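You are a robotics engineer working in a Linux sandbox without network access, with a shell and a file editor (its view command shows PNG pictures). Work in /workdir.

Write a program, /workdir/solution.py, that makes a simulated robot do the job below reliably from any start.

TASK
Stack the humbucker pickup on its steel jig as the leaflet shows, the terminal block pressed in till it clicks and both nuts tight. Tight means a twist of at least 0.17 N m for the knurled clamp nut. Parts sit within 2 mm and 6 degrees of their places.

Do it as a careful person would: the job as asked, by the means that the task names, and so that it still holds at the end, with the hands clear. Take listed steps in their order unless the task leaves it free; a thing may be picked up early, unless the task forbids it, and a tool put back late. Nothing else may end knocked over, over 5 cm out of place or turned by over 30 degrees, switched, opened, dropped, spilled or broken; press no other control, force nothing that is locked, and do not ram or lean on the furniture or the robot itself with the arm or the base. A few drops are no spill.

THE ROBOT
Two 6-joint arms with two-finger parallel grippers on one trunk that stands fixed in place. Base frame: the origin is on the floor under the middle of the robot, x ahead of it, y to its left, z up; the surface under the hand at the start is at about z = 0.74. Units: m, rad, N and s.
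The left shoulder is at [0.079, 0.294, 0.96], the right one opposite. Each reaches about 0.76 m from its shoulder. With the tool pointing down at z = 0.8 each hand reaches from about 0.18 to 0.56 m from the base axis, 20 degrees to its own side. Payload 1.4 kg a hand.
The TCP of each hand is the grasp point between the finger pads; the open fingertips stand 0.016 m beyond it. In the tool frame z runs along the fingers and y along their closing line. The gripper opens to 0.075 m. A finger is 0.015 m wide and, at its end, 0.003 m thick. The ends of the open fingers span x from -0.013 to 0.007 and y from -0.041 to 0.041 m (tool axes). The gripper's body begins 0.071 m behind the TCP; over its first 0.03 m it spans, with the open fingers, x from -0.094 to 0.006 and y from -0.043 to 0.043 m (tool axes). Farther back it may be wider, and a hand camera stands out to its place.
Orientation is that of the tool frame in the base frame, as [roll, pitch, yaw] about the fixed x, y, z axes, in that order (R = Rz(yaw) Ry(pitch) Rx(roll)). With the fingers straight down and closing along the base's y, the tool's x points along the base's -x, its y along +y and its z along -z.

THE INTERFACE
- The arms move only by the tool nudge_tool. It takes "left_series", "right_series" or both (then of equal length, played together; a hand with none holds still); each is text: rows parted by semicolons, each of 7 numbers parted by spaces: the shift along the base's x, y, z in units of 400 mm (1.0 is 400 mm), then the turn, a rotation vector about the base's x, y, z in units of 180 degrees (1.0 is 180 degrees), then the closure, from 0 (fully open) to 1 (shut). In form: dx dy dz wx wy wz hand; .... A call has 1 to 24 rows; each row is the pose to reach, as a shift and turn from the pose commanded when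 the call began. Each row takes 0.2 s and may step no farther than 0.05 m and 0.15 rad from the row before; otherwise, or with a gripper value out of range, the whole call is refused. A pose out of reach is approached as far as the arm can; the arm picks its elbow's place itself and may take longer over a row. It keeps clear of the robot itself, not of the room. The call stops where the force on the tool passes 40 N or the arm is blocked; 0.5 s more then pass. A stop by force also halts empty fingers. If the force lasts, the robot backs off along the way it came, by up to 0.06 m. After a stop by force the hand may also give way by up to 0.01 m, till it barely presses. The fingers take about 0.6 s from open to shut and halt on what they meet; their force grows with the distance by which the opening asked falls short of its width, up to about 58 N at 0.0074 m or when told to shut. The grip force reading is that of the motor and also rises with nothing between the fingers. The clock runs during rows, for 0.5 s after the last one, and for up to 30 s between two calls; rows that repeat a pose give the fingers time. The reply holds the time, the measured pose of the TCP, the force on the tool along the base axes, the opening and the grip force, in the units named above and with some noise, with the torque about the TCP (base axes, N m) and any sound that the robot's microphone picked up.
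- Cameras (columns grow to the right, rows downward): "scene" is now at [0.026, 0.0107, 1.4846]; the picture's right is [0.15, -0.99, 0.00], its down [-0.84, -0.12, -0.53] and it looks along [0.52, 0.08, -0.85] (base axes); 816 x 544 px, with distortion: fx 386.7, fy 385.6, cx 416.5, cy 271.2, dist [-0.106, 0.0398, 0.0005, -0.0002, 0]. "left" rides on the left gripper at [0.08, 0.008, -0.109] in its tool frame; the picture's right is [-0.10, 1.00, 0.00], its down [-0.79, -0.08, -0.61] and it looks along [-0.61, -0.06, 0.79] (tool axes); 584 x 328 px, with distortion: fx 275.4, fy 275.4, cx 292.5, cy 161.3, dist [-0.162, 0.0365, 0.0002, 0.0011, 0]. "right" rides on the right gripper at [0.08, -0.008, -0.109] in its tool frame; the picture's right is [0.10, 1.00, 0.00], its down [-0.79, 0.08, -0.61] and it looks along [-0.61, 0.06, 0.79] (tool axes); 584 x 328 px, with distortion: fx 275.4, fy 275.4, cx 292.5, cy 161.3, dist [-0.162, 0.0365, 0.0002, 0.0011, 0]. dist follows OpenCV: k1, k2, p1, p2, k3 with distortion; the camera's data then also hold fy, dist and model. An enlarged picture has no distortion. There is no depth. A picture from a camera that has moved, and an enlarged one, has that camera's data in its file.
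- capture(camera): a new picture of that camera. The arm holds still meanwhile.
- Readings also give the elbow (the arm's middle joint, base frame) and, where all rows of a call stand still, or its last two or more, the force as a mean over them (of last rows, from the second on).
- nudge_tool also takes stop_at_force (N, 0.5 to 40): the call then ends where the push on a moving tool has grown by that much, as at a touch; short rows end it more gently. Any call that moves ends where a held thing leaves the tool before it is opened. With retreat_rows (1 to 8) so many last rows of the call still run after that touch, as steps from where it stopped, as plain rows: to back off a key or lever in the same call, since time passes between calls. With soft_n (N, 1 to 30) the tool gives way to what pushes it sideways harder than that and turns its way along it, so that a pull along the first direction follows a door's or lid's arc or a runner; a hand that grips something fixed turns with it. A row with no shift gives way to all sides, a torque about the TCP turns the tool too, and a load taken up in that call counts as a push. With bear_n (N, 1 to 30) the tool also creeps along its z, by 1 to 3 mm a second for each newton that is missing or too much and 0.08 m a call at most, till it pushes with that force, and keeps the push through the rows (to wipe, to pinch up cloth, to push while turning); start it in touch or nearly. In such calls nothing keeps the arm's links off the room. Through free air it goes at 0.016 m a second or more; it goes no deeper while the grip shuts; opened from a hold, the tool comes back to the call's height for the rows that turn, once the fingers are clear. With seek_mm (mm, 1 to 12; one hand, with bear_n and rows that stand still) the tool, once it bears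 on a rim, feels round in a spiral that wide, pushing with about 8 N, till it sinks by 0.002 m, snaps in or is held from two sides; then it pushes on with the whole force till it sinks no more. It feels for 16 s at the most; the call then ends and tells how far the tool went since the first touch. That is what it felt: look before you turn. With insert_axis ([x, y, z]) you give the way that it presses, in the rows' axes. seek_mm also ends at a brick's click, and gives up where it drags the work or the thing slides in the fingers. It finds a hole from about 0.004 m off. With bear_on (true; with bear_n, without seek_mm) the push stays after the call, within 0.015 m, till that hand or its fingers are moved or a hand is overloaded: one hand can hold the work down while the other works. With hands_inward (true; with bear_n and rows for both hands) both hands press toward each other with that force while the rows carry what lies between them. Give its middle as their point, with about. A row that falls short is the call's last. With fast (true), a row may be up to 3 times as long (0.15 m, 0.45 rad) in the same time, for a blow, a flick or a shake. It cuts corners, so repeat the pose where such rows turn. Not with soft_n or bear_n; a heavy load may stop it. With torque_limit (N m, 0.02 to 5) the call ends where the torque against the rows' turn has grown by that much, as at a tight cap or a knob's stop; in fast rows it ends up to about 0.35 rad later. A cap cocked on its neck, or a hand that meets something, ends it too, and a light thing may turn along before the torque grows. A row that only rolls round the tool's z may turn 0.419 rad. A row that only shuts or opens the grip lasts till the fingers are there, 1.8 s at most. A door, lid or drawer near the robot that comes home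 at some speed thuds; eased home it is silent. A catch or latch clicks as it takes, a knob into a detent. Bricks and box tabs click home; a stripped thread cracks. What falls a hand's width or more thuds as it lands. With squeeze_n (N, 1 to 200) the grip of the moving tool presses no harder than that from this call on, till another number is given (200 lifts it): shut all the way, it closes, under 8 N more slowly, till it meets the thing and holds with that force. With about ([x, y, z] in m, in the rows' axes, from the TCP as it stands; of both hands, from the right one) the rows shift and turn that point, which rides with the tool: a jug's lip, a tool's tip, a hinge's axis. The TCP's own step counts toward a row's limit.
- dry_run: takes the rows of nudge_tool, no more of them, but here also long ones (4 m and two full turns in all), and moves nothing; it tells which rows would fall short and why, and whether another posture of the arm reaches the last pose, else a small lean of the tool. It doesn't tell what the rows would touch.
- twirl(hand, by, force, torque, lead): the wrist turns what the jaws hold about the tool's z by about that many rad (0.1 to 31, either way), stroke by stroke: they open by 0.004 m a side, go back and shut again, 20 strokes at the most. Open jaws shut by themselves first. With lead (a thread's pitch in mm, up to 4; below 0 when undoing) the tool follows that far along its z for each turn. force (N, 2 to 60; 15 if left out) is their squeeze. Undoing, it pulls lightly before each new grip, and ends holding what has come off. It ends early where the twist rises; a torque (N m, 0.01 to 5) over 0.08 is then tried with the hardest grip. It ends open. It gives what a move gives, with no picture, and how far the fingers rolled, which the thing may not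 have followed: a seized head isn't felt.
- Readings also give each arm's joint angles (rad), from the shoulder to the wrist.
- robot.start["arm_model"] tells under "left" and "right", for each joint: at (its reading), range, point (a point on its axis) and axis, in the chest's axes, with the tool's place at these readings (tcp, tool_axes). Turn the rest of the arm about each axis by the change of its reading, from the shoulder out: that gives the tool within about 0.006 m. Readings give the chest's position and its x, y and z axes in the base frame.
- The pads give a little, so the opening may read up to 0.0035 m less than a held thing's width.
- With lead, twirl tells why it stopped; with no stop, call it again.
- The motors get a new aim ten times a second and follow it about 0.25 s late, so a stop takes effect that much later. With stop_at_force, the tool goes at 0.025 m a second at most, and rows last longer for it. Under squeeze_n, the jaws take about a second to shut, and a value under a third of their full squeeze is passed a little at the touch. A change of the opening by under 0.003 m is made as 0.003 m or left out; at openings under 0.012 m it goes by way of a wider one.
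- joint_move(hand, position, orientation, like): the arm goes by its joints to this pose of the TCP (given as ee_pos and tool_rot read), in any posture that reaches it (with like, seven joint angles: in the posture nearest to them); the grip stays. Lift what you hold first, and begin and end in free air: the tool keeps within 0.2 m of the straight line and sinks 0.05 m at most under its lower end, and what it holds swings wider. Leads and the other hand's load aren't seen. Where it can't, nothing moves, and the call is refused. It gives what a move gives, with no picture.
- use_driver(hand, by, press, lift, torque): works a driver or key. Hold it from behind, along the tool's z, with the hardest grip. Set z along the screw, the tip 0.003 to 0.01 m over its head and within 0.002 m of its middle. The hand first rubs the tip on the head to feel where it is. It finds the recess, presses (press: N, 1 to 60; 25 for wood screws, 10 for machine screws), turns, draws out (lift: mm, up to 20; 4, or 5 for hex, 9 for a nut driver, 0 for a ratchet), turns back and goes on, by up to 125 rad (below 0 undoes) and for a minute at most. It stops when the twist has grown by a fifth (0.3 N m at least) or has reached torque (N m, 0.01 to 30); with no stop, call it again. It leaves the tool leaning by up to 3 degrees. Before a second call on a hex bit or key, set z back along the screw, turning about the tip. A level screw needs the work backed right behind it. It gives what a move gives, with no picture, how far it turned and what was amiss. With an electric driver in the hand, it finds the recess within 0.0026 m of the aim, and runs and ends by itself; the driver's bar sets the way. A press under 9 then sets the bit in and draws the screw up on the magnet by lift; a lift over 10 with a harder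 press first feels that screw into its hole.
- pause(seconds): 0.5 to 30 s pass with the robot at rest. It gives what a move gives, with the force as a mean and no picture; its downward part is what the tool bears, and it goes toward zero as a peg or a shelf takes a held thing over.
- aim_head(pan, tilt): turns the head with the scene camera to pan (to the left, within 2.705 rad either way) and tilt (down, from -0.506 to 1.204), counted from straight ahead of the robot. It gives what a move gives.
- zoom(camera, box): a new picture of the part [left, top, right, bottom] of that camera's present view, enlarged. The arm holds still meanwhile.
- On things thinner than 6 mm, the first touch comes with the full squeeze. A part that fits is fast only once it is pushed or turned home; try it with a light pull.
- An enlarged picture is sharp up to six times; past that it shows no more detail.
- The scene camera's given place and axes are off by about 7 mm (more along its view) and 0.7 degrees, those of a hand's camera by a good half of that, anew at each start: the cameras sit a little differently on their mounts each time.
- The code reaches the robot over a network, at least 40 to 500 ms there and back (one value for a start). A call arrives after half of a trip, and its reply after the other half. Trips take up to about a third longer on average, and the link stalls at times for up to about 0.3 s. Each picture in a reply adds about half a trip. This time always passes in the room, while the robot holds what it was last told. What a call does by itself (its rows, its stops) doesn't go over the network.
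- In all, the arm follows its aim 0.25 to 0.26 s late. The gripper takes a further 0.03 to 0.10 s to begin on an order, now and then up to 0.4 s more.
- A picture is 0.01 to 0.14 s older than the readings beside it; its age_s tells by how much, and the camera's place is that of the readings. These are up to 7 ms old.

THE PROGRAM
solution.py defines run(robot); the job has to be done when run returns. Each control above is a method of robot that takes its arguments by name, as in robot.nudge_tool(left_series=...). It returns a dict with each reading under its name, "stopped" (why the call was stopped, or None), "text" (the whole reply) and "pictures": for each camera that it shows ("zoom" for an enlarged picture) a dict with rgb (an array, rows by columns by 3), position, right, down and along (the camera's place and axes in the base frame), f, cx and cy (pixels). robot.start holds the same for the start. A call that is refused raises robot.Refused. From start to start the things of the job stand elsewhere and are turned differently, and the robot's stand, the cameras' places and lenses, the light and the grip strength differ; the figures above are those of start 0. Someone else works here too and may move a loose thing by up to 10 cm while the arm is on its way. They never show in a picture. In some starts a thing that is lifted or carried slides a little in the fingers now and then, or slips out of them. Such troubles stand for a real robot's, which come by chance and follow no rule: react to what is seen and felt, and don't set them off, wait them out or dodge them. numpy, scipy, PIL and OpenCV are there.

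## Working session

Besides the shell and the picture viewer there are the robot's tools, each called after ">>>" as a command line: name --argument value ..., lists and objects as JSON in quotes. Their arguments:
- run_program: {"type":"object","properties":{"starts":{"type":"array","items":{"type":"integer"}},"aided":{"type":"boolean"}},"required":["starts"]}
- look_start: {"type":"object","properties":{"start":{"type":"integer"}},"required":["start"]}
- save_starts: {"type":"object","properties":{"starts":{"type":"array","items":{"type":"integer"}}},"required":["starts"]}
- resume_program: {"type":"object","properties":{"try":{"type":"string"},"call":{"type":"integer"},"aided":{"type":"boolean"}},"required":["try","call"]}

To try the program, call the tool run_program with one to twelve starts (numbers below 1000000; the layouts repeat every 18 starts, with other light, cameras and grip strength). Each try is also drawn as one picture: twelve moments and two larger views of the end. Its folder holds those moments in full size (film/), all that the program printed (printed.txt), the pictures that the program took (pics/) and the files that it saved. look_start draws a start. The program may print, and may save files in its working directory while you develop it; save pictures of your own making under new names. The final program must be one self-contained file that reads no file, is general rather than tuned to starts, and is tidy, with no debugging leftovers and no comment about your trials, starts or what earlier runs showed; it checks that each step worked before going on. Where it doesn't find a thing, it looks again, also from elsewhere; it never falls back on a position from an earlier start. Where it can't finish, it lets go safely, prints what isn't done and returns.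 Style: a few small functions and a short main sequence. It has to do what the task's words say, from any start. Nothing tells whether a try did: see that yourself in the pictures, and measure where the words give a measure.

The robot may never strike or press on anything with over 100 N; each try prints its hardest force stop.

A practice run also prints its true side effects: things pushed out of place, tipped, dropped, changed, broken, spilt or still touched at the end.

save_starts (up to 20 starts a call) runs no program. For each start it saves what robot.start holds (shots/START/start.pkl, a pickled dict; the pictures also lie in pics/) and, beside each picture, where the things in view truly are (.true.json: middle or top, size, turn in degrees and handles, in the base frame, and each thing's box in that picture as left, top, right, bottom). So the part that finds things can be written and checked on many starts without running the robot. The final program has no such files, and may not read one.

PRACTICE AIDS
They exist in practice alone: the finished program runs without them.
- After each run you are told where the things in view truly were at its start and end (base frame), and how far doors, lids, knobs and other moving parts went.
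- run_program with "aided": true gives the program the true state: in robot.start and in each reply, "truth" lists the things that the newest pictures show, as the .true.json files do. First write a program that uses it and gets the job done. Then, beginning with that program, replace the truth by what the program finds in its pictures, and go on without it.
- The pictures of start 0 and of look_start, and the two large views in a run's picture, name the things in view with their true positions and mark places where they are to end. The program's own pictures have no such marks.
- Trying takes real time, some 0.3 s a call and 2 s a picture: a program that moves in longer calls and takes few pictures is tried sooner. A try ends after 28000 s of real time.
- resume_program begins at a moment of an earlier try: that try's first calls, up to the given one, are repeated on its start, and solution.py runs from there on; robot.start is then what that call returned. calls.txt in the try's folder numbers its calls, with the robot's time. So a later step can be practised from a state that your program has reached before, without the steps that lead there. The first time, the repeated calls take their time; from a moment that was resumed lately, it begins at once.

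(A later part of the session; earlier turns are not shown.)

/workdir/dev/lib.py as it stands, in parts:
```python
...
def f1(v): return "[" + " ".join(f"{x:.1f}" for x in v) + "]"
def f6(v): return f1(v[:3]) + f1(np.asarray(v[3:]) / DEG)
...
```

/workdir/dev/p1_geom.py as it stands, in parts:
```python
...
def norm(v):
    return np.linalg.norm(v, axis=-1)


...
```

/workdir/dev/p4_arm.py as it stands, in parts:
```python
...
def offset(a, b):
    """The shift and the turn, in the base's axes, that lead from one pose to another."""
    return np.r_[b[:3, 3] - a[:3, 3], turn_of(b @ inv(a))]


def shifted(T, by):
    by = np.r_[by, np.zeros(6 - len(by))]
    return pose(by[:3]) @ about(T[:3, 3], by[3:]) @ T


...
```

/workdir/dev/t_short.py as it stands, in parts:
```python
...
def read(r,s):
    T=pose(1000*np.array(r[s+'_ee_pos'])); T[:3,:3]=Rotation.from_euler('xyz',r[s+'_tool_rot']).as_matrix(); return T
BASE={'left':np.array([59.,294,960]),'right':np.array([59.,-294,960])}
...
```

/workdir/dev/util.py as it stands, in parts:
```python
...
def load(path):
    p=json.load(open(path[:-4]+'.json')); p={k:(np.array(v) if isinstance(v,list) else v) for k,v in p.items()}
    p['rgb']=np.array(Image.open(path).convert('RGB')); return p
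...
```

```bash
cd /workdir/runs; ls | tail -14; for s in 24 29 44 46 38 19; do echo "=== $s"; grep -n -A14 "^[0-9. ]*15 sleeve\|^[0-9. ]*14 sleeve" 029_start$s/said.txt | grep -v "pick\|close\|hold\|closed" | cut -c1-150 | head -34; done
```

```text
027_start35
027_start39
028_start52
028_start53
028_start57
028_start66
029_start19
029_start24
029_start29
029_start32
029_start38
029_start44
029_start46
029_start84
=== 24
234:444 14 sleeve  at [527.6 206.5 761.0] left cost 2 tilt 5 skew 0 rest False
238-456  wide 0.85 0.86 stack [-0.1 0.0 -0.0][0.0 -0.0 -0.2] err [-1.2 2.6 1.6][0.6 -0.6 1.0] miss [0.4 -0.4 46.9][0.0 0.1 -0.0]
241-458  hover miss [0.4 -0.6 5.2][0.1 -0.2 -0.1]
242-460  stir 3 miss [-0.6 2.8 -8.9][0.4 0.5 0.2]
243-461  lower to 0.0 miss [0.4 3.1 18.9][0.1 -0.3 -0.0]
244-462  lower to 0.0 miss [0.4 3.0 18.4][-0.0 -0.4 -0.0]
245-463  lower to 0.0 miss [0.0 2.7 7.0][0.1 0.0 0.1]
246-464  lower to 0.0 miss [0.2 2.4 0.2][-0.1 -0.4 0.1]
247-469  placed 0.91 tint 1.00 off [-0.5 -0.0 2.0][0.4 -0.3 -0.0]
248-469 checkpoint 15
249:469 15 sleeve  at [634.7 6.6 761.0] left cost 9 tilt 40 skew 0 rest False
251-474  touched 2.5
255-483  wide 0.85 0.84 stack [-0.1 0.0 0.0][0.0 -0.0 0.2] err [-0.1 7.1 0.4][-0.2 -0.5 1.4] miss [-0.1 2.5 46.2][-0.2 -0.1 0.2]
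258-485  hover miss [-0.6 0.5 2.0][0.1 0.3 -0.2]
260-488  stir 3 miss [-2.2 3.6 -2.3][0.6 0.6 0.2]
262-490  stir 4 miss [3.4 -1.3 -2.5][0.2 0.0 0.3]
263-491  lower to 24.6 miss [4.4 -0.3 27.7][0.0 0.0 0.2]
--
354:903 15 sleeve  at [432.3 26.8 773.2] left cost inf tilt -11 skew 0 rest False
355-903 TROUBLE 15: there is no way to take it to its place
356-903 checkpoint 15
=== 29
255:535 14 sleeve  at [614.3 161.2 761.0] left cost 5 tilt 35 skew 0 rest False
260-550  wide 0.89 0.94 stack [0.0 0.0 0.0][0.0 -0.0 0.1] err [-5.8 -6.3 0.3][-1.9 -7.1 1.2] miss [-0.4 -1.1 44.5][-0.5 0.0 0.4]
263-552  hover miss [-1.0 0.6 3.8][0.2 0.7 -0.1]
265-555  stir 3 miss [-0.4 -0.8 -1.2][-0.4 0.5 0.5]
267-557  stir 4 miss [3.6 -1.4 -1.5][-0.5 -0.5 0.1]
268-558  stir 5.5 miss [-1.2 0.0 -7.1][-0.9 -0.4 0.6]
269-559  lower to 0.0 miss [-1.0 0.1 9.8][-0.6 0.1 0.4]
--
273:565 15 sleeve  at [637.6 53.1 761.0] left cost 18 tilt 45 skew 0 rest False
277-575  wide 0.84 0.70 stack [-0.1 0.0 0.0][0.0 -0.0 0.2] err [-9.1 -2.2 9.7][-1.4 -5.4 0.9] miss [-1.8 2.7 46.6][-1.0 -0.9 0.3]
280-577  hover miss [-0.3 -0.5 1.8][-0.3 -0.1 0.1]
282-580  stir 3 miss [-3.3 2.3 -2.4][0.4 0.7 0.2]
283-581  lower to 25.1 miss [-3.0 2.6 27.1][-0.1 -0.3 0.2]
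284-582  lower to 25.1 miss [-2.5 1.7 27.4][-0.5 -0.4 -0.1]
285-583  lower to 25.1 miss [-2.6 2.8 26.7][-0.4 -1.2 -0.0]
286-584  lower to 25.1 miss [-2.8 4.6 26.6][-0.2 -0.6 0.4]
287-591  placed 0.22 tint 0.33 off [-0.1 0.1 4.0][-0.0 0.2 0.0]
--
299:634 15 sleeve  at [454.7 87.4 777.3] left cost 27 tilt 44 skew 50 rest [301.5 150.7 740.0]
301-640 TROUBLE 15: it is not where it was
302-640 checkpoint 15
303-652 stack 0.73
304-652 survey nu0.90 nu0.86
305-661 survey nu0.90 nu0.86 sl0.54
306-671  examine sleeve 0.54 [454.4 87.4 777.3] up [0.8 0.6 0.2]: 0.81 [454.6 87.1 777.3] up [0.8 0.6 0.2]
307:671 15 sleeve  at [454.6 87.1 777.3] left cost 28 tilt 20 skew 35 rest [341.5 50.9 747.0]
309-676  touched 5.0
312-679 TROUBLE 15: it is not in the grip as it should be
313-679 checkpoint 15
314-690 stack 0.74
315-690 survey nu0.90 nu0.85
316-699 survey nu0.90 nu0.85 sl0.31
317-709  examine sleeve 0.31 [455.9 89.6 782.5] up [0.9 0.4 0.0]: 0.94 [461.2 87.8 778.2] up [0.3 1.0 -0.0]
318:709 15 sleeve  at [461.2 87.8 778.2] left cost 23 tilt 5 skew 20 rest [341.4 50.8 747.0]
=== 44
221:395 14 sleeve  at [542.7 189.6 761.0] left cost 4 tilt 15 skew 0 rest False
226-410  wide 0.76 0.77 stack [-0.6 -0.3 -0.2][-0.0 0.8 -0.4] err [-5.7 20.9 -5.6][0.8 4.0 -0.1] miss [-0.3 1.4 46.4][-0.2 0.1 -0.2]
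229-412  hover miss [-0.8 -0.5 4.6][0.2 0.1 0.1]
231-415  stir 3 miss [-3.3 1.6 -1.5][0.5 0.7 -0.0]
232-416  stir 4 miss [-0.1 0.6 -6.9][0.4 0.5 -0.2]
233-417  lower to 7.0 miss [-0.9 0.1 17.8][-0.2 -0.0 -0.2]
234-418  lower to 7.0 miss [-0.8 0.0 17.4][-0.3 -0.2 -0.1]
235-419  lower to 7.0 miss [-0.1 0.2 7.1][-0.2 -0.0 -0.2]
--
238:424 15 sleeve  at [577.5 -25.8 761.0] left cost 5 tilt 35 skew 0 rest False
240-429  touched 1.5
244-438  wide 0.82 0.78 stack [-1.2 0.2 0.5][0.0 1.3 -0.1] err [-6.7 19.6 -12.1][1.1 3.5 -0.7] miss [-4.2 -0.2 42.8][-0.0 0.3 -0.6]
247-440  hover miss [-0.7 0.3 3.6][0.1 0.1 -0.0]
249-443  stir 3 miss [-3.1 2.1 -1.5][0.5 1.2 -0.3]
250-444  stir 4 miss [0.1 -0.3 -8.3][0.4 1.0 0.0]
251-445  lower to 0.0 miss [-0.1 -0.2 17.9][-0.0 -0.0 0.1]
252-446  lower to 0.0 miss [-0.2 -0.4 8.7][-0.0 -0.0 0.1]
=== 46
240:432 14 sleeve  at [551.5 113.1 761.0] left cost 4 tilt 25 skew 0 rest False
242-438 TROUBLE 14: it is not where it was
243-438 checkpoint 14
244-449 stack 0.74
245-449 survey nu0.92 nu0.89 sl0.84 sl0.72
246:449 14 sleeve  at [548.9 200.5 761.0] left cost 4 tilt 5 skew 0 rest False
251-462  wide 0.93 0.92 stack [0.5 0.0 -0.0][0.0 -0.7 0.4] err [4.9 -8.2 1.0][-0.5 -3.8 -0.4] miss [-1.6 1.4 42.5][0.0 0.3 -0.0]
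254-464  hover miss [1.1 0.3 5.2][-0.0 0.2 0.0]
256-467  stir 3 miss [-0.3 0.3 -4.5][0.2 0.3 -0.1]
257-468  lower to 5.4 miss [-0.1 0.2 15.5][0.1 0.0 0.0]
258-469  lower to 5.4 miss [0.1 0.9 5.1][0.1 0.0 -0.0]
259-474  placed 0.95 tint 1.00 off [-0.4 -0.0 0.2][-0.0 0.7 -0.0]
260-474 checkpoint 15
261:474 15 sleeve  at [620.2 136.9 761.0] left cost 4 tilt 35 skew 0 rest False
265-484  wide 0.82 0.77 stack [-0.1 0.1 0.0][-0.0 0.6 -0.2] err [3.8 -6.6 6.2][-0.1 -3.8 0.5] miss [-0.3 2.0 47.3][-0.0 -0.1 -0.0]
268-486  hover miss [-1.2 1.3 6.0][0.0 0.1 0.1]
270-488  hover miss [0.8 -0.7 6.3][-0.1 -0.2 -0.2]
272-491  stir 3 miss [-0.4 0.2 1.4][0.4 0.2 0.1]
274-493  stir 4 miss [2.5 -1.7 1.3][-0.2 -0.9 0.1]
275-494  stir 5.5 miss [-2.1 3.1 -5.9][0.0 -0.6 -0.2]
=== 38
285:567 14 sleeve  at [632.7 -145.0 761.0] right cost 6 tilt 35 skew 0 rest False
289-577  wide 0.74 0.75 stack [-0.7 1.4 0.3][0.0 0.5 0.5] err [2.8 -1.5 -0.4][-3.3 -0.9 0.5] miss [-0.1 -0.2 45.5][-0.8 -0.4 -0.2]
292-579  hover miss [-0.1 0.3 3.4][-0.0 0.1 -0.1]
294-582  stir 3 miss [-3.3 -0.7 -1.8][-0.2 1.0 0.2]
295-583  stir 4 miss [0.8 -1.3 -9.4][-0.7 1.3 -0.1]
296-584  lower to 2.3 miss [-0.1 -1.0 8.4][0.2 0.2 0.0]
297-585  lower to 2.3 miss [0.6 -0.6 4.9][0.4 -0.1 -0.0]
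298-586  lower to 2.3 miss [0.8 -0.9 4.7][0.4 -0.2 -0.0]
299-587  lower to 2.3 miss [0.9 -0.3 4.8][0.1 -0.2 0.0]
--
304:594 15 sleeve  at [606.8 51.9 761.0] left cost 6 tilt 35 skew 0 rest False
308-606  wide 0.79 0.74 stack [-1.1 0.1 0.3][0.0 2.0 -0.3] err [-2.6 7.4 -1.3][-2.2 0.3 2.4] miss [-3.2 1.4 45.4][-0.2 -0.0 -0.4]
311-608  hover miss [-0.2 -0.5 4.4][-0.2 0.1 -0.1]
313-611  stir 3 miss [-2.7 1.5 -1.3][0.5 1.3 0.3]
314-612  stir 4 miss [-0.7 0.5 -11.4][0.5 1.9 -0.2]
315-613  lower to 0.0 miss [-0.9 -0.1 8.4][-0.4 0.2 0.0]
316-614  lower to 0.0 miss [-0.6 -0.4 -1.0][-0.3 0.1 0.1]
317-620  placed 0.97 tint 0.89 off [-1.0 1.4 -0.0][0.1 -1.1 0.0]
318-620 checkpoint 16
=== 19
232:443 14 sleeve  at [554.2 -47.7 761.0] right cost 5 tilt 35 skew 0 rest False
236-453  wide 0.87 0.85 stack [-0.2 -0.2 0.0][0.0 -0.0 -0.2] err [-2.2 -4.8 -8.0][-2.4 2.7 0.2] miss [0.1 -2.0 45.4][-0.6 0.1 0.1]
239-455  hover miss [-0.4 -0.4 3.5][0.0 0.2 -0.0]
240-457  stir 3 miss [-0.8 -0.4 -12.0][-0.5 0.1 0.1]
241-458  lower to 0.0 miss [-0.2 0.2 5.5][0.0 -0.3 -0.0]
242-459  lower to 0.0 miss [-0.3 0.4 -0.5][0.1 -0.5 0.1]
243-465  placed 0.91 tint 0.98 off [0.1 0.3 0.1][0.2 -0.5 -0.0]
244-465 checkpoint 15
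245:465 15 sleeve  at [602.8 100.1 761.0] left cost 5 tilt 30 skew 0 rest False
249-479  wide 0.82 0.83 stack [-0.3 0.0 -0.0][0.0 -0.0 0.8] err [-1.3 10.9 0.6][-0.4 -0.1 1.5] miss [-1.5 -0.1 46.5][-0.2 -0.5 -0.0]
252-481  hover miss [-1.0 2.5 3.7][0.2 0.3 0.2]
254-483  hover miss [1.9 0.0 3.5][-0.1 -0.2 -0.1]
256-485  hover miss [-1.1 0.1 4.5][0.3 0.2 -0.0]
258-488  stir 3 miss [-2.7 1.6 -0.6][1.1 0.9 0.2]
259-489  stir 4 miss [-0.6 0.6 -11.3][1.4 0.8 -0.1]
```

```bash
cd /workdir/runs; grep -v "  close\|  hold\| pick " 029_start32/said.txt | cut -c1-170 | head -70; cat ../dev/t_short.py
```

```text
2 checkpoint 0
13 survey pl0.68 co0.93 coc0.65 cob0.60 bl0.82 nu0.91 nu0.91 sl0.74 sl0.70 pos0.75 pob0.75 pob0.69 pos0.61 pos0.58 pos0.52 pob0.49 pob0.45
20 bearings left 0.83 [-2.2 0.7 0.1][-0.6 2.0 0.3] jig up [0.2 0.1 57.3]
29 bearings right 0.77 [0.9 -5.0 0.3][-0.8 1.7 0.8] jig up [0.2 0.1 57.3]
29 1 plate  at [424.9 368.0 766.1] left cost 3 tilt -0 skew 0 rest False
41  wide 0.76 0.74 stack [0.5 0.1 0.0][0.0 0.0 0.3] err [-2.2 2.2 -1.5][-0.2 2.6 0.6] miss [0.5 2.5 49.5][0.1 0.9 0.1]
43  hover miss [-1.5 0.5 0.7][0.1 0.5 0.1]
45  hover miss [-1.6 0.9 5.6][0.0 0.2 -0.1]
47  hover miss [0.1 -0.2 4.6][-0.0 0.2 0.1]
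49  stir 3 miss [-1.4 0.5 -9.0][-0.1 0.5 0.0]
50  lower to 6.6 miss [-0.5 0.6 23.2][0.1 -0.3 0.2]
51  lower to 6.6 miss [-0.1 1.2 22.8][0.2 -0.4 0.3]
52  lower to 6.6 miss [-1.2 0.3 9.4][-0.1 0.1 -0.1]
53  lower to 6.6 miss [-0.7 0.6 7.3][-0.2 -0.1 -0.0]
58  placed 0.92 tint 0.60 off [-0.2 0.0 -0.3][0.1 0.5 0.1]
58 checkpoint 2
58 2 block  at [563.0 250.4 756.0] left cost 29 tilt 10 skew 0 rest [303.7 142.3 745.0]
63  touched -1.2
73  rest err [2.0 4.0 -2.8][0.3 2.7 0.2] miss [-1.2 0.7 -0.5][0.1 0.3 0.1]
75 2 block  at [302.4 147.5 745.0] left cost 21 tilt -35 skew 0 rest False
81  touched -0.6
88  wide 0.75 0.88 stack [0.7 0.2 0.0][0.0 0.0 -0.1] err [1.9 1.8 -10.6][1.4 2.1 -0.9] miss [1.0 1.6 13.3][1.4 0.5 -0.8]
90   lean 0.88 [-1.6 -0.7 3.6][-0.1 0.3 0.0]
91  hover miss [-0.7 1.7 3.9][0.0 0.1 -0.1]
93   lean 0.87 [0.1 0.5 4.1][-0.0 0.2 -0.1]
94  hover miss [0.6 0.1 4.2][0.3 0.0 -0.2]
97  stir 3 miss [-1.3 0.1 -1.7][0.4 0.5 -0.2]
98   lean 0.89 [0.1 -0.4 3.0][-0.2 0.5 0.4]
99  press 7 miss [-1.5 -1.0 0.0][0.3 0.7 -0.0] F [3.3, 0.5, 4.3]
100   lean 0.88 [-0.2 -0.3 1.1][-0.5 0.3 0.0]
101  press 11 miss [-1.9 -0.5 -0.7][0.2 0.8 -0.1] F [2.4, 0.5, 7.2]
102   lean 0.88 [-0.1 -0.4 1.1][-0.4 0.2 0.2]
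103  press 15 miss [-2.2 1.3 -1.7][0.2 0.9 -0.0] F [1.0, -0.1, 13.3]
104   lean 0.88 [-0.1 -0.4 1.0][-0.4 0.1 0.0]
105  press 19 miss [-2.6 0.0 -1.2][0.3 1.0 -0.1] F [-0.3, -0.1, 17.7]
106   lean 0.89 [-0.1 -0.4 0.9][-0.6 0.3 0.0]
107  press 23 miss [-2.5 -0.3 -2.6][0.3 1.0 -0.2] F [-0.3, 0.7, 20.7]
108   lean 0.87 [-0.2 -0.4 0.8][-0.6 0.2 0.0]
109   ! ["left hand out of reach, approached as far as the arm can: row 2 (row 2: the arm would meet the robot's body; short by 0.004 m and 0.017 rad)"] 
110 TROUBLE 2: the arm doesn't reach there
110 checkpoint 2
115  rest err [2.7 -1.5 1.9][-0.6 2.3 0.6] miss [0.6 0.1 0.0][0.6 0.2 -0.1]
126 stack 0.78
126 survey co0.93 cob0.62 coc0.61 bl0.67 nu0.92 nu0.91 sl0.70 sl0.69 pob0.75 pos0.73 pob0.66 pos0.54 pob0.52 pos0.50 pob0.46 pos0.39
126 2 block  at [304.8 146.2 745.0] left cost 24 tilt -35 skew 0 rest False
131  touched -0.6
138  wide 0.77 0.89 stack [0.6 -0.0 0.0][0.0 0.0 -0.1] err [2.0 1.8 -10.5][1.4 2.2 -0.8] miss [0.1 0.9 20.3][-1.3 -1.1 -0.4]
140   lean 0.87 [0.7 0.3 5.0][0.8 -0.8 -0.4]
141  hover miss [0.2 -0.9 5.1][-1.6 -0.6 -0.6]
143   lean 0.86 [-0.7 0.5 5.5][0.4 -0.3 -0.0]
144  hover miss [0.5 0.4 5.5][-0.4 -0.4 -0.2]
147  stir 3 miss [-1.4 0.3 -3.2][-0.2 0.9 -0.5]
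148   lean 0.85 [-0.0 -0.8 1.5][-0.9 -0.3 -0.2]
149  press 7 miss [-2.6 -1.3 -0.2][-0.4 0.5 -0.3] F [3.3, 1.0, 2.4]
150   lean 0.87 [0.0 -0.9 1.1][-0.1 -0.4 -0.1]
151  press 11 miss [-2.2 0.8 -1.0][-0.3 0.5 0.0] F [2.9, -1.0, 5.0]
152   lean 0.86 [0.1 -0.7 0.9][-0.0 -0.2 0.2]
153  press 15 miss [-3.6 -0.8 -1.9][-0.3 0.6 -0.2] F [3.1, -0.1, 10.2]
154   lean 0.85 [0.1 -0.6 0.7][-0.1 -0.4 -0.1]
155   ! ["left hand out of reach, approached as far as the arm can: row 4 (row 4: the arm would meet the robot's body; short by 0.007 m and 0.017 rad)"] 
156 TROUBLE 2: the arm doesn't reach there
156 checkpoint 2
161  rest err [2.3 -2.3 2.5][-0.5 2.4 0.5] miss [1.1 -1.4 0.7][1.0 0.4 0.2]
172 stack 0.83
172 survey co0.92 coc0.64 cob0.62 bl0.62 nu0.91 nu0.90 sl0.70 sl0.69 pos0.77 pob0.77 pob0.65 pos0.57 pob0.55 pos0.55 pos0.34 pob0.31
180  examine block 0.62 [305.7 146.8 745.0] up [-0.0 1.0 0.0]: 0.90 [305.4 147.2 747.6] up [-0.0 1.0 0.0]
180 2 block  at [305.4 147.2 747.6] left cost 25 tilt -35 skew 0 rest False
186  touched -0.0
194  wide 0.82 0.88 stack [0.5 0.0 0.0][0.0 0.0 -0.0] err [2.1 1.0 -11.5][1.5 2.2 -0.8] miss [0.1 -0.5 20.3][-2.9 -2.2 -1.0]
196   lean 0.88 [-0.8 0.6 4.8][1.3 -1.6 -0.4]
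from lib import *
import glob,re
def read(r,s):
    T=pose(1000*np.array(r[s+'_ee_pos'])); T[:3,:3]=Rotation.from_euler('xyz',r[s+'_tool_rot']).as_matrix(); return T
BASE={'left':np.array([59.,294,960]),'right':np.array([59.,-294,960])}
def track(d):
    LOG=pickle.load(open(d+'/log.pkl','rb'))[0]; aim={s:read(LOG[0][2],s) for s in BASE}
    for n,(name,k,r) in enumerate(LOG,1):
        if name!='nudge_tool': continue
        s='left' if 'left_series' in k else 'right'
        rows=[shifted(aim[s],np.array(x.split(),float)[:6]*np.repeat([400,np.pi],3)) for x in k[s+'_series'].split(';')]
        m=re.search(r"out of reach\D*(\d+) \(row \d+: ([^)]*\)?[^)]*)\)",r['text'])
        if r['stopped']: aim[s]=read(r,s); yield n,s,rows,None,r; continue
        if m: rows=rows[:int(m[1])]
        aim[s]=rows[-1]; yield n,s,rows,m and m[2],r
if __name__=='__main__':
    import pickle as pk
    st=pk.load(open(glob.glob('/workdir/shots/0/start.pkl')[0],'rb'))
    for s in BASE:
        p=1000*(np.array(st['arm_model'][s]['point'])+st['chest position']); BASE[s]=np.r_[p[0,:2],p[1,2]]
    print(BASE)
    ok=[]
    for d in sorted(glob.glob('/workdir/runs/02[89]*')):
        for n,s,rows,why,r in track(d):
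            if why:
                T=rows[-1]; q,m=joints(BASE[s],T); w=T[:3,3]-T[:3,:3]@TOOL
                print(d[-2:],n,s[0],'T',f1(T[:3,3]),'q',np.round(q,2).tolist(),'m %.3f'%m,'cam',f1(apply(T,[80,0,-109])[:2]),'back %.0f'%norm(apply(T,[-44,0,-110])[:2]),'wrist %.0f'%norm(w[:2]),why[:22],why[-24:])
                rows=rows[:-1]
            if not r['stopped']: ok+=[(s,T) for T in rows]
    pk.dump(ok,open('/tmp/ok.pkl','wb'))
    A=np.array([[norm(apply(T,[-44,0,-110])[:2]),norm((T[:3,3]-T[:3,:3]@TOOL)[:2]),apply(T,[80,0,-109])[0],*joints(BASE[s],T)[0]] for s,T in ok if T[0,3]>250])
    np.set_printoptions(precision=2); print(np.percentile(A,[0,.05,.3,99.7,99.95,100],axis=0))
```

```bash
cd /workdir/runs; grep -c "" 029_start*/calls.txt; for d in 028_start* 029_start*; do echo "$d blocked: $(grep -c 'was blocked' $d/calls.txt) short: $(grep -c 'out of reach' $d/calls.txt)"; done; grep -h TROUBLE 028_start*/said.txt 029_start*/said.txt | sed 's/^[0-9]* //' | sort | uniq -c | sort -rn; cat ../dev/calls.py; cat ../dev/dbg.py
```

```text
029_start19/calls.txt:851
029_start24/calls.txt:905
029_start29/calls.txt:1151
029_start32/calls.txt:692
029_start38/calls.txt:950
029_start44/calls.txt:768
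029_start46/calls.txt:840
029_start84/calls.txt:165
028_start52 blocked: 0 short: 0
028_start53 blocked: 0 short: 0
028_start57 blocked: 0 short: 0
028_start66 blocked: 0 short: 0
029_start19 blocked: 0 short: 0
029_start24 blocked: 0 short: 0
029_start29 blocked: 0 short: 0
029_start32 blocked: 0 short: 0
029_start38 blocked: 0 short: 0
029_start44 blocked: 0 short: 0
029_start46 blocked: 0 short: 0
029_start84 blocked: 0 short: 0
      7 TROUBLE 15: it is not to be seen
      5 TROUBLE 14: it doesn't go in
      5 TROUBLE 11: the arm doesn't reach there
      4 TROUBLE 2: the arm doesn't reach there
      4 TROUBLE 11: something is in the hand's way
      3 TROUBLE 3: it is not where it was
      3 TROUBLE 3: it is not in the grip as it should be
      3 TROUBLE 14: the jig is not where it was
      2 TROUBLE 3: it is not to be seen
      2 TROUBLE 15: it is not to be seen in its place
      2 TROUBLE 15: it is not in the grip as it should be
      2 TROUBLE 14: it is not where it was
      1 TROUBLE 7: stopped in row 7 (right hand): the held thing left the tool; the commanded pose is now the measured one
      1 TROUBLE 4: the arm doesn't reach there
      1 TROUBLE 4: stopped in row 24 (left hand): the arm was blocked; the commanded pose is now the measured one
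      1 TROUBLE 4: it is not in the grip as it should be
      1 TROUBLE 3: the arm doesn't reach there
      1 TROUBLE 3: stopped in row 6 (left hand): the held thing left the tool; the commanded pose is now the measured one
      1 TROUBLE 3: stopped in row 24 (left hand): the arm was blocked; the commanded pose is now the measured one
      1 TROUBLE 3: stopped in row 1 (left hand): the arm was blocked; the commanded pose is now the measured one
      1 TROUBLE 3: it doesn't go in
      1 TROUBLE 2: it can't be put there in this grip
      1 TROUBLE 1: stopped in row 9 (left hand): the held thing left the tool; the commanded pose is now the measured one
      1 TROUBLE 1: stopped in row 5 (left hand): the held thing left the tool; the commanded pose is now the measured one
      1 TROUBLE 17: it is not where it was
      1 TROUBLE 16: it is not where it was
      1 TROUBLE 15: there is no way to take it to its place
      1 TROUBLE 15: it is not where it was
      1 TROUBLE 14: it is not in the grip as it should be
      1 TROUBLE 13: it is not where it was
      1 TROUBLE 12: it is not where it was
      1 TROUBLE 11: stopped in row 12 (left hand): the arm was blocked (hand on something outside); the commanded pose is now the measured one
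from lib import *
import sys
d=rundir(sys.argv[1]); LOG=pickle.load(open(d+'/log.pkl','rb'))[0]; a,b=map(int,sys.argv[2].split('-'))
for n in range(a,min(b,len(LOG))+1):
    name,k,r=LOG[n-1]
    if name!='nudge_tool': continue
    s='left' if 'left_series' in k else 'right'; last=np.array(k[s+'_series'].split(';')[-1].split(),float)
    print(n,s[0],f"{r['t']:.1f}",'cmd',f1(last[:3]*400),'pos',f1(1000*np.array(r[s+'_ee_pos'])),'F',r[s+'_contact_force'],'M',r[s+'_moment'],'q',np.round(r[s+'_joint angles'],2).tolist(),f"w{1000*r[s+'_gripper_width']:.1f}",r['stopped'] or '')


# ---------------------------------------------------------------- development only
import pickle, os, base64, zlib, time
np.set_printoptions(suppress=True, precision=1, linewidth=220)
LOG, CALLS, SAID, STATES, KEPT, NOW = [], [0], [], {}, [], [0]
STOP, RESUME = %STOP%, %RESUME%
def f1(v): return "[" + " ".join(f"{x:.1f}" for x in v) + "]"
def f6(v): return f1(v[:3]) + f1(np.asarray(v[3:]) / DEG)
def say(text, loud=0):
    SAID.append(f"{CALLS[0]} {text}")
    if loud and (text.startswith(("TROUBLE", "Trace")) or "File " in text): print(SAID[-1] + (f" t{NOW[0]:.0f}" if text[0] != " " else ""))
class Tap:
    def __init__(self, robot): self.robot, self.start, self.Refused = robot, robot.start, robot.Refused
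    def __getattr__(self, name):
        def call(**k):
            r = getattr(self.robot, name)(**k); CALLS[0] += 1; NOW[0] = r.get("t", NOW[0])
            LOG.append((name, k, {**r, "pictures": {c: {a: b for a, b in p.items() if a != "rgb"} for c, p in r.get("pictures", {}).items()}}))
            extra = [l for l in r["text"].split("\n") if l and not l.startswith(("left_", "right_", "chest", "head", "t:")) and "joints allow" not in l]
            if r.get("stopped") or r.get("heard") or "out of reach" in r["text"]:
                say(f"  ! {r.get('stopped') or extra} {r.get('heard', '')}"[:170], 1)
            return r
        return call
SEEN = []
def rows_of(bodies): return [(b.kind, b.T.copy(), b.shape.solids if b.kind == "leaflet" else [k for k, v in FINGERS.items() if v is b.shape], b.colour) for b in bodies]
def bodies_of(rows): return [Body(k, T, Shape(s, step=20) if k == "leaflet" else FINGERS[s[0]] if s else None, c) for k, T, s, c in rows]
def shot(view, bodies, label=""): SEEN.append((CALLS[0], label, view.T.copy(), rows_of(bodies)))
def keep(view, bodies): KEPT.append((CALLS[0], cv2.imencode(".jpg", view.rgb)[1], view.f, view.centre, view.T, rows_of(bodies)))
COUNT = [0]
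def note_trouble(trouble):
    import traceback
    COUNT[0] += 1; save()
    if not isinstance(trouble, Trouble): say(traceback.format_exc()[-700:], 1)
def checkpoint(bench): say(f"checkpoint {len(bench.stack)}")
def save():
    pickle.dump((LOG, SEEN, STATES, KEPT), open("log.pkl", "wb")); open("said.txt", "w").write("\n".join(SAID) + "\n")
```

```bash
cd /workdir/runs; grep -n "  ! \|TROUBLE\|cost\|checkpoint" 029_start32/said.txt | sed -n 14,100p | cut -c1-175; cd ../dev; export OMP_NUM_THREADS=1 OPENBLAS_NUM_THREADS=1; python t_short.py | cut -c1-200 | tail -32
```

```text
112:209   ! ["left hand out of reach, approached as far as the arm can: row 4 (row 4: the arm would meet the robot's body; short by 0.004 m and 0.017 rad)"] 
113:210 TROUBLE 2: the arm doesn't reach there
114:210 checkpoint 2
119:234 2 block  at [344.5 146.2 747.6] left cost 27 tilt -35 skew 0 rest False
139:263   ! ["left hand out of reach, approached as far as the arm can: row 4 (row 4: the arm would meet the robot's body; short by 0.005 m and 0.017 rad)"] 
140:264 TROUBLE 2: the arm doesn't reach there
141:264 checkpoint 2
146:288 2 block  at [344.0 145.0 747.0] left cost 37 tilt 5 skew 0 rest [303.1 142.5 745.0]
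154:304 2 block  at [302.8 146.5 745.0] left cost 30 tilt -35 skew 0 rest False
183:342   ! ['heard: snap'] snap
186:349 checkpoint 3
187:349 3 coil cream at [639.8 394.9 759.4] left cost 5 tilt 25 skew 0 rest False
208:381 checkpoint 4
209:381 4 coil black at [567.8 457.9 759.0] left cost 4 tilt 20 skew 0 rest False
229:412 checkpoint 5
230:412 5 pole brass at [387.5 7.3 751.5] left cost 3 tilt 5 skew 0 rest False
250:442 checkpoint 6
251:442 6 pole brass at [420.5 -159.2 762.5] left cost 5 tilt 30 skew 0 rest False
268:469 checkpoint 7
269:469 7 pole brass at [516.6 -186.5 744.7] right cost 16 tilt -35 skew 0 rest [343.1 147.1 740.0]
281:497   ! stopped in row 7 (right hand): the held thing left the tool; the commanded pose is now the measured one 
282:497 TROUBLE 7: stopped in row 7 (right hand): the held thing left the tool; the commanded pose is now the measured one
283:497 checkpoint 7
286:509 7 pole brass at [345.9 169.0 744.7] left cost 18 tilt -35 skew 0 rest [342.8 146.6 740.0]
293:526 7 pole brass at [343.7 146.9 751.5] left cost 2 tilt -0 skew 0 rest False
306:547 checkpoint 8
308:558 8 pole brass at [382.5 -81.0 744.6] right cost 18 tilt -35 skew 0 rest [342.8 146.6 740.0]
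315:576 8 pole brass at [342.0 146.4 751.5] left cost 3 tilt -0 skew 0 rest False
328:601 checkpoint 9
329:601 9 pole steel at [508.7 37.4 762.5] left cost 3 tilt 0 skew 0 rest False
347:633 checkpoint 10
348:633 10 pole steel at [486.6 -171.2 762.5] right cost 7 tilt 35 skew 0 rest False
358:655 checkpoint 11
360:666 11 pole steel at [372.0 179.5 751.5] left cost 27 tilt 51 skew 0 rest [342.8 146.6 740.0]
363:672   ! stopped in row 12 (left hand): the arm was blocked (hand on something outside); the commanded pose is now the measured one 
364:672 TROUBLE 11: stopped in row 12 (left hand): the arm was blocked (hand on something outside); the commanded pose is now the measured one
365:672 checkpoint 11
366:675   ! ["left hand out of reach, approached as far as the arm can: row 2 (row 2: the arm would meet the robot's body; short by 0.004 m and 0.0 rad)", 'stops so far: 1'] 
367:676 TROUBLE 11: the arm doesn't reach there
368:676 checkpoint 11
369:678   ! ["left hand out of reach, approached as far as the arm can: row 4 (row 4: the arm would meet the robot's body; short by 0.008 m and 0.017 rad)", 'stops so far: 1']
370:679 TROUBLE 11: the arm doesn't reach there
371:679 checkpoint 11
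372:681   ! ["left hand out of reach, approached as far as the arm can: row 3 (row 3: the arm would meet the robot's body; short by 0.007 m and 0.017 rad)", 'stops so far: 1']
373:682 TROUBLE 11: the arm doesn't reach there
374:682 checkpoint 11
375:684   ! ["left hand out of reach, approached as far as the arm can: row 4 (row 4: the arm would meet the robot's body; short by 0.005 m and 0.017 rad)", 'stops so far: 1']
376:685 TROUBLE 11: the arm doesn't reach there
377:685 checkpoint 11
378:686   ! ["left hand out of reach, approached as far as the arm can: row 2 (row 2: the arm would meet the robot's body; short by 0.013 m and 0.017 rad)", 'stops so far: 1']
379:687 TROUBLE 11: the arm doesn't reach there
380:687 checkpoint 11
381:689 TROUBLE 11: something is in the hand's way
382:689 checkpoint 11
383:690 TROUBLE 11: something is in the hand's way
384:690 checkpoint 11
385:691 TROUBLE 11: something is in the hand's way
386:691 checkpoint 11
387:692 TROUBLE 11: something is in the hand's way
{'left': array([ 60.1, 300. , 960. ]), 'right': array([  60.1, -300. ,  960. ])}
29 144 l T [468.4 300.9 848.8] q [-0.2, 0.97, 1.06, 1.54, -0.25, 1.74] m -0.000 cam [539.8 336.8] back 536 wrist 546 joint 4 at its end (1  by 0.009 m and 0.035 rad
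29 231 l T [628.7 410.7 855.4] q [0.09, 1.2, 0.5, 0.99, -0.44, -0.24] m 0.011 cam [525.9 337.4] back 729 wrist 699 the arm can't take tha t by 0.007 m and 0.0 rad
32 109 l T [291.0 202.8 705.3] q [-0.58, 0.53, 2.64, -0.37, -0.37, -0.37] m -0.112 cam [170.3 202.1] back 333 wrist 308 the arm would meet the by 0.004 m and 0.017 rad
32 155 l T [297.3 199.8 722.8] q [-0.57, 0.45, 2.74, -0.53, -0.35, -0.3] m -0.109 cam [171.4 210.0] back 330 wrist 304 the arm would meet the by 0.007 m and 0.017 rad
32 209 l T [300.9 198.4 736.0] q [-0.56, 0.39, 2.81, -0.64, -0.34, -0.3] m -0.108 cam [171.7 211.4] back 328 wrist 301 the arm would meet the by 0.004 m and 0.017 rad
32 263 l T [297.3 198.6 737.2] q [-0.58, 0.38, 2.83, -0.65, -0.35, -0.31] m -0.118 cam [167.7 211.2] back 325 wrist 297 the arm would meet the by 0.005 m and 0.017 rad
32 675 l T [321.6 180.6 805.7] q [-0.68, 0.08, 2.86, -0.57, -0.56, -0.52] m -0.071 cam [186.7 171.2] back 315 wrist 278 the arm would meet the t by 0.004 m and 0.0 rad
32 678 l T [316.7 184.7 798.0] q [-0.67, 0.11, 2.88, -0.6, -0.56, -0.51] m -0.083 cam [181.9 175.4] back 315 wrist 278 the arm would meet the by 0.008 m and 0.017 rad
32 681 l T [312.4 188.0 799.0] q [-0.67, 0.08, 2.88, -0.54, -0.55, -0.52] m -0.093 cam [177.7 178.5] back 314 wrist 278 the arm would meet the by 0.007 m and 0.017 rad
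32 684 l T [309.1 192.2 802.3] q [-0.66, 0.03, 2.88, -0.5, -0.55, -0.52] m -0.101 cam [174.6 182.0] back 314 wrist 279 the arm would meet the by 0.005 m and 0.017 rad
32 686 l T [306.7 193.1 816.3] q [-0.66, -0.07, 2.86, -0.36, -0.55, -0.52] m -0.107 cam [172.3 183.1] back 314 wrist 279 the arm would meet the by 0.013 m and 0.017 rad
[[252.68 223.41 137.95  -1.08  -0.18   0.38  -1.12  -1.03  -2.04]
 [259.18 237.23 172.94  -1.06  -0.06   0.43  -1.02  -1.02  -2.01]
 [272.15 245.68 186.95  -0.94   0.01   0.64  -0.9   -0.87  -1.96]
 [728.09 711.91 620.57   1.02   1.28   2.83   1.42   0.93   1.93]
 [822.72 803.08 654.57   1.1    1.39   2.9    1.53   1.02   1.96]
 [825.92 806.05 656.26   1.11   1.49   2.9    1.54   1.05   1.97]]
```

```bash
cd /workdir/dev; export OMP_NUM_THREADS=1 OPENBLAS_NUM_THREADS=1; sed -n 358,364p ../runs/029_start32/said.txt | cut -c1-200; python calls.py 029_start32 667-692 | cut -c1-220; python show.py x1.0 029_start32 666 668 670 2>&1 | tail -3; cat show.py | head -40
```

```text
655 checkpoint 11
666  examine pole 0.34 [371.2 176.5 751.7] up [1.0 0.2 0.0]: 0.72 [372.0 179.5 751.5] up [1.0 0.1 0.0]
666 11 pole steel at [372.0 179.5 751.5] left cost 27 tilt 51 skew 0 rest [342.8 146.6 740.0]
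669  pick 0.70 0.50 tint 0.58 0.04 part [-0.8 -0.1 -0.1][0.0 -0.9 1.4] err [-1.9 2.3 -8.8][1.5 2.4 -1.0] miss [10.8 0.8 24.4][0.8 -0.4 -7.4]
671  pick 0.00 0.61 tint 0.44 0.02 part [1.8 0.2 -0.2][0.5 -2.3 -1.8] err [-2.1 5.4 -5.4][1.5 2.4 -1.0] miss [-1.0 1.4 3.7][0.2 0.7 1.1]
672   ! stopped in row 12 (left hand): the arm was blocked (hand on something outside); the commanded pose is now the measured one 
672 TROUBLE 11: stopped in row 12 (left hand): the arm was blocked (hand on something outside); the commanded pose is now the measured one
667 l 1630.7 cmd [-14.7 2.9 -27.7] pos [358.3 176.0 810.4] F [0.2, -0.4, 2.3] M [0.07, 0.07, -0.05] q [0.6, 0.2, 0.0, 2.81, -0.76, 2.09, 0.4] w23.8 
668 l 1633.8 cmd [0.0 -0.0 -19.9] pos [357.4 176.4 789.8] F [-0.5, 0.1, 0.2] M [-0.03, 0.03, -0.03] q [0.6, 0.33, 0.0, 2.82, -0.88, 2.09, 0.4] w23.8 
670 l 1640.2 cmd [-10.6 -0.7 -24.2] pos [347.3 174.2 765.4] F [0.6, 0.0, -1.6] M [-0.01, -0.01, -0.03] q [0.69, 0.49, 0.0, 2.8, -0.97, 2.24, 0.56] w23.8 
672 l 1644.2 cmd [1.4 -2.1 -3.7] pos [348.4 162.5 768.0] F [0.1, 0.5, -0.3] M [0.02, 0.03, -0.02] q [0.69, 0.51, 0.0, 2.82, -1.07, 2.17, 0.5] w23.8 stopped in row 12 (left hand): the arm was blocked (hand on something ou
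673 l 1645.4 cmd [0.0 -0.0 0.0] pos [348.5 162.9 767.8] F [0.0, 0.3, 2.9] M [0.04, 0.5, -0.02] q [0.69, 0.51, 0.0, 2.82, -1.07, 2.17, 0.5] w37.8 
674 l 1647.5 cmd [-18.4 11.9 15.5] pos [331.5 176.1 782.8] F [0.0, 0.2, -0.3] M [0.0, -0.02, -0.03] q [0.68, 0.3, 0.0, 2.86, -0.83, 2.16, 0.52] w37.8 
675 l 1648.6 cmd [-184.0 345.5 202.9] pos [323.6 182.4 800.3] F [-0.3, -0.9, -1.8] M [-0.01, 0.0, 0.0] q [0.67, 0.13, 0.0, 2.87, -0.63, 2.14, 0.52] w37.8 
676 l 1649.5 cmd [6.0 -4.4 -15.7] pos [327.7 178.1 786.5] F [-0.4, 1.2, 1.7] M [0.03, 0.06, 0.02] q [0.68, 0.26, 0.0, 2.87, -0.78, 2.15, 0.52] w37.8 
677 l 1650.8 cmd [0.0 -0.0 0.0] pos [328.4 177.5 787.4] F [-0.3, 0.5, -0.6] M [0.02, 0.01, -0.01] q [0.68, 0.26, 0.0, 2.87, -0.78, 2.15, 0.52] w51.8 
678 l 1652.2 cmd [-17.7 13.9 13.1] pos [323.6 180.7 789.1] F [1.3, 0.2, -1.7] M [-0.01, -0.06, -0.03] q [0.68, 0.21, 0.0, 2.87, -0.71, 2.15, 0.52] w51.8 
679 l 1653.2 cmd [3.9 -3.1 -2.9] pos [326.8 178.9 785.7] F [-0.8, 1.0, 1.4] M [0.01, 0.07, -0.03] q [0.68, 0.26, 0.0, 2.87, -0.77, 2.15, 0.52] w51.8 
680 l 1654.5 cmd [0.0 0.0 0.0] pos [326.6 179.0 785.4] F [0.8, -0.6, -0.1] M [0.05, 0.02, -0.03] q [0.68, 0.26, 0.0, 2.87, -0.77, 2.15, 0.52] w65.9 
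681 l 1655.8 cmd [-12.6 9.8 6.0] pos [324.3 181.1 788.1] F [0.7, -0.5, -1.4] M [0.01, 0.02, 0.0] q [0.68, 0.22, 0.0, 2.87, -0.73, 2.15, 0.52] w65.9 
682 l 1656.8 cmd [3.9 -3.0 -1.9] pos [327.0 180.5 786.7] F [-2.6, 0.9, 2.6] M [0.0, 0.04, 0.04] q [0.67, 0.25, 0.0, 2.87, -0.77, 2.15, 0.52] w65.9 
683 l 1658.0 cmd [0.0 0.0 0.0] pos [327.7 179.7 786.6] F [-0.9, 0.4, 0.6] M [0.02, 0.02, 0.04] q [0.68, 0.26, 0.0, 2.87, -0.78, 2.15, 0.52] w74.8 
684 l 1659.7 cmd [-7.2 7.2 5.1] pos [323.2 183.3 788.3] F [-0.6, -0.6, -1.1] M [0.02, 0.0, -0.02] q [0.67, 0.22, 0.0, 2.88, -0.73, 2.14, 0.52] w74.8 
685 l 1660.6 cmd [1.1 -1.1 -0.8] pos [324.0 183.0 788.4] F [-1.3, 0.5, 0.9] M [-0.03, 0.01, 0.03] q [0.67, 0.22, 0.0, 2.88, -0.73, 2.14, 0.52] w74.8 
686 l 1661.9 cmd [-164.1 328.7 184.8] pos [323.3 183.4 789.6] F [-0.2, -0.2, -1.0] M [0.0, -0.02, 0.04] q [0.67, 0.21, 0.0, 2.88, -0.72, 2.14, 0.52] w74.8 
687 l 1662.8 cmd [2.3 -1.2 -9.9] pos [326.2 182.1 781.1] F [-0.6, 0.4, 1.3] M [0.02, 0.0, 0.02] q [0.67, 0.29, 0.0, 2.88, -0.82, 2.14, 0.52] w74.8 
688 l 1668.5 cmd [-163.0 328.0 179.9] pos [162.6 509.0 957.4] F [1.3, -0.7, 0.0] M [-0.01, 0.01, -0.01] q [-1.05, -0.07, 0.0, 1.97, 1.14, 1.66, -0.04] w74.8 
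689 l 1671.2 cmd [0.0 -0.0 0.0] pos [162.4 509.9 959.7] F [1.3, 0.2, 1.1] M [-0.01, -0.01, 0.01] q [-1.05, -0.07, 0.0, 1.96, 1.15, 1.65, -0.04] w74.8 
690 l 1675.9 cmd [0.0 0.0 0.0] pos [163.3 509.4 959.4] F [-0.5, -0.1, -0.9] M [0.01, -0.02, -0.02] q [-1.05, -0.07, 0.0, 1.96, 1.15, 1.65, -0.04] w74.8 
691 l 1680.5 cmd [0.0 0.0 0.0] pos [162.9 509.7 959.5] F [0.9, 0.5, 0.0] M [-0.01, -0.01, 0.01] q [-1.05, -0.07, 0.0, 1.96, 1.15, 1.65, -0.04] w74.8 
692 l 1685.2 cmd [0.0 0.0 0.0] pos [162.9 510.7 959.6] F [-1.0, 0.0, -0.1] M [0.0, 0.03, -0.02] q [-1.05, -0.07, 0.0, 1.96, 1.15, 1.65, -0.04] w74.8 
1
# show.py [x1.4] [raw] RUN sel sel.. RUN sel.. : overlays of the recorded looks
from lib import *
import sys,os; os.system("rm -f /tmp/a.png")
args=sys.argv[1:]; raw='raw' in args; args=[a for a in args if a!='raw']; k=1; groups=[]; ims=[]
for a in args:
    if a[0]=='x': k=float(a[1:])
    elif '_start' in a: groups.append((a,[]))
    else: groups[-1][1].append(a)
def want(n,label,args):
    for a in args:
        if '-' in a and a[0].isdigit():
            lo,hi=map(int,a.split('-'))
            if lo<=n<=hi: return True
        elif a==str(n) or (not a.isdigit() and a in label): return True
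    return not args
for r,sel in groups:
    d=rundir(r); LOG,SEEN,STATES,KEPT=pickle.load(open(d+'/log.pkl','rb'))
    for n,label,T,rows in {n:(n,l,T,r) for n,l,T,r in SEEN}.values():
        if not want(n,label,sel): continue
        v=View(picture(d,n,LOG),T); im=draw(v,[] if raw else bodies_of(rows),k=k)
        if im.shape[1]<600*k: im=np.ascontiguousarray(im[::-1,::-1])
        else: im=cv2.resize(im,None,fx=.715,fy=.715,interpolation=cv2.INTER_AREA)
        cv2.putText(im,f'{r[9:]}: {n} {label}',(4,14),0,.5,(255,255,0),1,cv2.LINE_AA); ims.append(im)
print(len(ims)); sheet(ims[:12],min(len(ims),3 if k==1 else 2 if k<2 else 1),'/tmp/a.png')
```

```bash
cd /workdir/dev; export OMP_NUM_THREADS=1 OPENBLAS_NUM_THREADS=1; cat > t_short2.py <<'E'
from t_short import *
def track2(d,model):
    LOG=pickle.load(open(d+'/log.pkl','rb'))[0]; aim={s:read(LOG[0][2],s) for s in BASE}
    for n,(name,k,r) in enumerate(LOG,1):
        if name!='nudge_tool': continue
        s='left' if 'left_series' in k else 'right'
        rows=[aim[s]]+[shifted(aim[s],np.array(x.split(),float)[:6]*np.repeat([400,np.pi],3)) for x in k[s+'_series'].split(';')]
        m=re.search(r"out of reach\D*(\d+).*?short by ([\d.]+) m",r['text'])
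        if r['stopped']: aim[s]=read(r,s); continue
        aim[s]=rows[-1]
        if m:
            a,b=rows[int(m[1])-1:int(m[1])+1]; st=offset(b,a)
            aim[s]=shifted(b,st*min(1,1000*float(m[2])/max(norm(st[:3]),1e-6))) if model==1 else a if model==2 else b
            if model==1: print('   short',n,m[2],'step %.1f'%norm(st[:3]))
        yield n,s,aim[s],read(r,s)
for model in (0,1,2):
    print('model',model)
    for n,s,a,r in track2('/workdir/runs/029_start32',model):
        if s=='left' and (n in (14,72,73,114,115,117,118,163,164,218,219,272,273,690) or 0): print(n,f1(r[:3,3]),f6(offset(a,r)))
E
python t_short2.py
```

```text
model 0
14 [402.2 187.2 880.5] [0.5 0.6 0.4][-0.1 -0.1 0.2]
72 [303.9 148.9 763.7] [0.6 0.4 -0.1][0.0 0.1 -0.2]
73 [300.7 149.4 760.2] [0.8 -0.2 0.8][-0.1 -0.1 0.0]
114 [303.4 153.8 761.4] [3.9 -4.4 2.2][1.4 0.3 0.6]
115 [301.6 157.0 757.3] [4.9 -5.1 4.9][0.5 0.1 0.2]
117 [301.3 157.3 782.8] [1.9 -2.6 -1.0][1.1 0.5 0.4]
118 [173.9 505.6 997.9] [6.5 -3.0 0.8][0.7 -0.7 0.5]
163 [301.4 156.8 784.9] [8.6 -6.1 4.3][1.9 0.1 0.9]
164 [172.7 504.6 998.3] [11.7 -6.0 4.5][1.5 -1.9 1.2]
218 [172.3 505.6 995.4] [15.3 -8.0 3.8][2.0 -2.4 1.1]
219 [168.1 507.5 999.9] [13.6 -6.7 7.0][2.3 -2.4 1.1]
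272 [171.7 505.1 998.0] [18.4 -10.0 8.8][2.7 -3.1 1.5]
273 [167.4 506.8 999.5] [16.5 -8.9 9.0][3.0 -2.8 1.7]
690 [163.3 509.4 959.4] [17.2 -10.4 -27.0][2.8 -2.7 1.5]
model 1
14 [402.2 187.2 880.5] [0.5 0.6 0.4][-0.1 -0.1 0.2]
72 [303.9 148.9 763.7] [0.6 0.4 -0.1][0.0 0.1 -0.2]
73 [300.7 149.4 760.2] [0.8 -0.2 0.8][-0.1 -0.1 0.0]
   short 109 0.004 step 6.5
114 [303.4 153.8 761.4] [0.5 -2.7 0.9][0.6 0.3 0.2]
115 [301.6 157.0 757.3] [1.6 -3.4 3.6][-0.2 0.0 -0.1]
117 [301.3 157.3 782.8] [-1.5 -0.8 -2.3][0.3 0.5 0.0]
118 [173.9 505.6 997.9] [3.1 -1.2 -0.5][0.2 -0.2 0.2]
   short 155 0.007 step 6.5
163 [301.4 156.8 784.9] [-0.0 -1.6 0.3][-0.1 0.1 0.0]
164 [172.7 504.6 998.3] [3.1 -1.5 0.5][0.1 -0.5 0.4]
   short 209 0.004 step 6.4
218 [172.3 505.6 995.4] [3.6 -1.9 -2.1][0.0 -0.4 0.1]
219 [168.1 507.5 999.9] [1.8 -0.6 1.1][0.3 -0.4 0.0]
   short 263 0.005 step 6.3
272 [171.7 505.1 998.0] [2.7 -1.7 0.6][-0.0 -0.6 0.1]
273 [167.4 506.8 999.5] [0.9 -0.7 0.8][0.3 -0.2 0.3]
   short 675 0.004 step 17.4
   short 678 0.008 step 5.8
   short 681 0.007 step 5.3
   short 684 0.005 step 1.7
   short 686 0.013 step 10.2
690 [163.3 509.4 959.4] [4.7 -1.0 -7.9][0.9 -0.4 0.7]
model 2
14 [402.2 187.2 880.5] [0.5 0.6 0.4][-0.1 -0.1 0.2]
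72 [303.9 148.9 763.7] [0.6 0.4 -0.1][0.0 0.1 -0.2]
73 [300.7 149.4 760.2] [0.8 -0.2 0.8][-0.1 -0.1 0.0]
114 [303.4 153.8 761.4] [-1.6 -1.6 0.1][0.2 0.2 -0.0]
115 [301.6 157.0 757.3] [-0.5 -2.3 2.8][-0.7 0.0 -0.4]
117 [301.3 157.3 782.8] [-3.6 0.3 -3.1][-0.1 0.4 -0.2]
118 [173.9 505.6 997.9] [1.0 -0.1 -1.3][-0.2 0.2 0.0]
163 [301.4 156.8 784.9] [-2.2 -0.5 -0.5][-0.6 0.1 -0.2]
164 [172.7 504.6 998.3] [1.0 -0.4 -0.3][-0.3 -0.2 0.2]
218 [172.3 505.6 995.4] [-0.4 0.2 -4.0][-0.6 0.2 -0.3]
219 [168.1 507.5 999.9] [-2.2 1.5 -0.8][-0.3 0.2 -0.3]
272 [171.7 505.1 998.0] [-2.3 0.9 -1.9][-0.9 0.3 -0.3]
273 [167.4 506.8 999.5] [-4.2 2.0 -1.7][-0.6 0.7 -0.2]
690 [163.3 509.4 959.4] [0.1 2.4 4.2][0.2 0.5 0.4]
```

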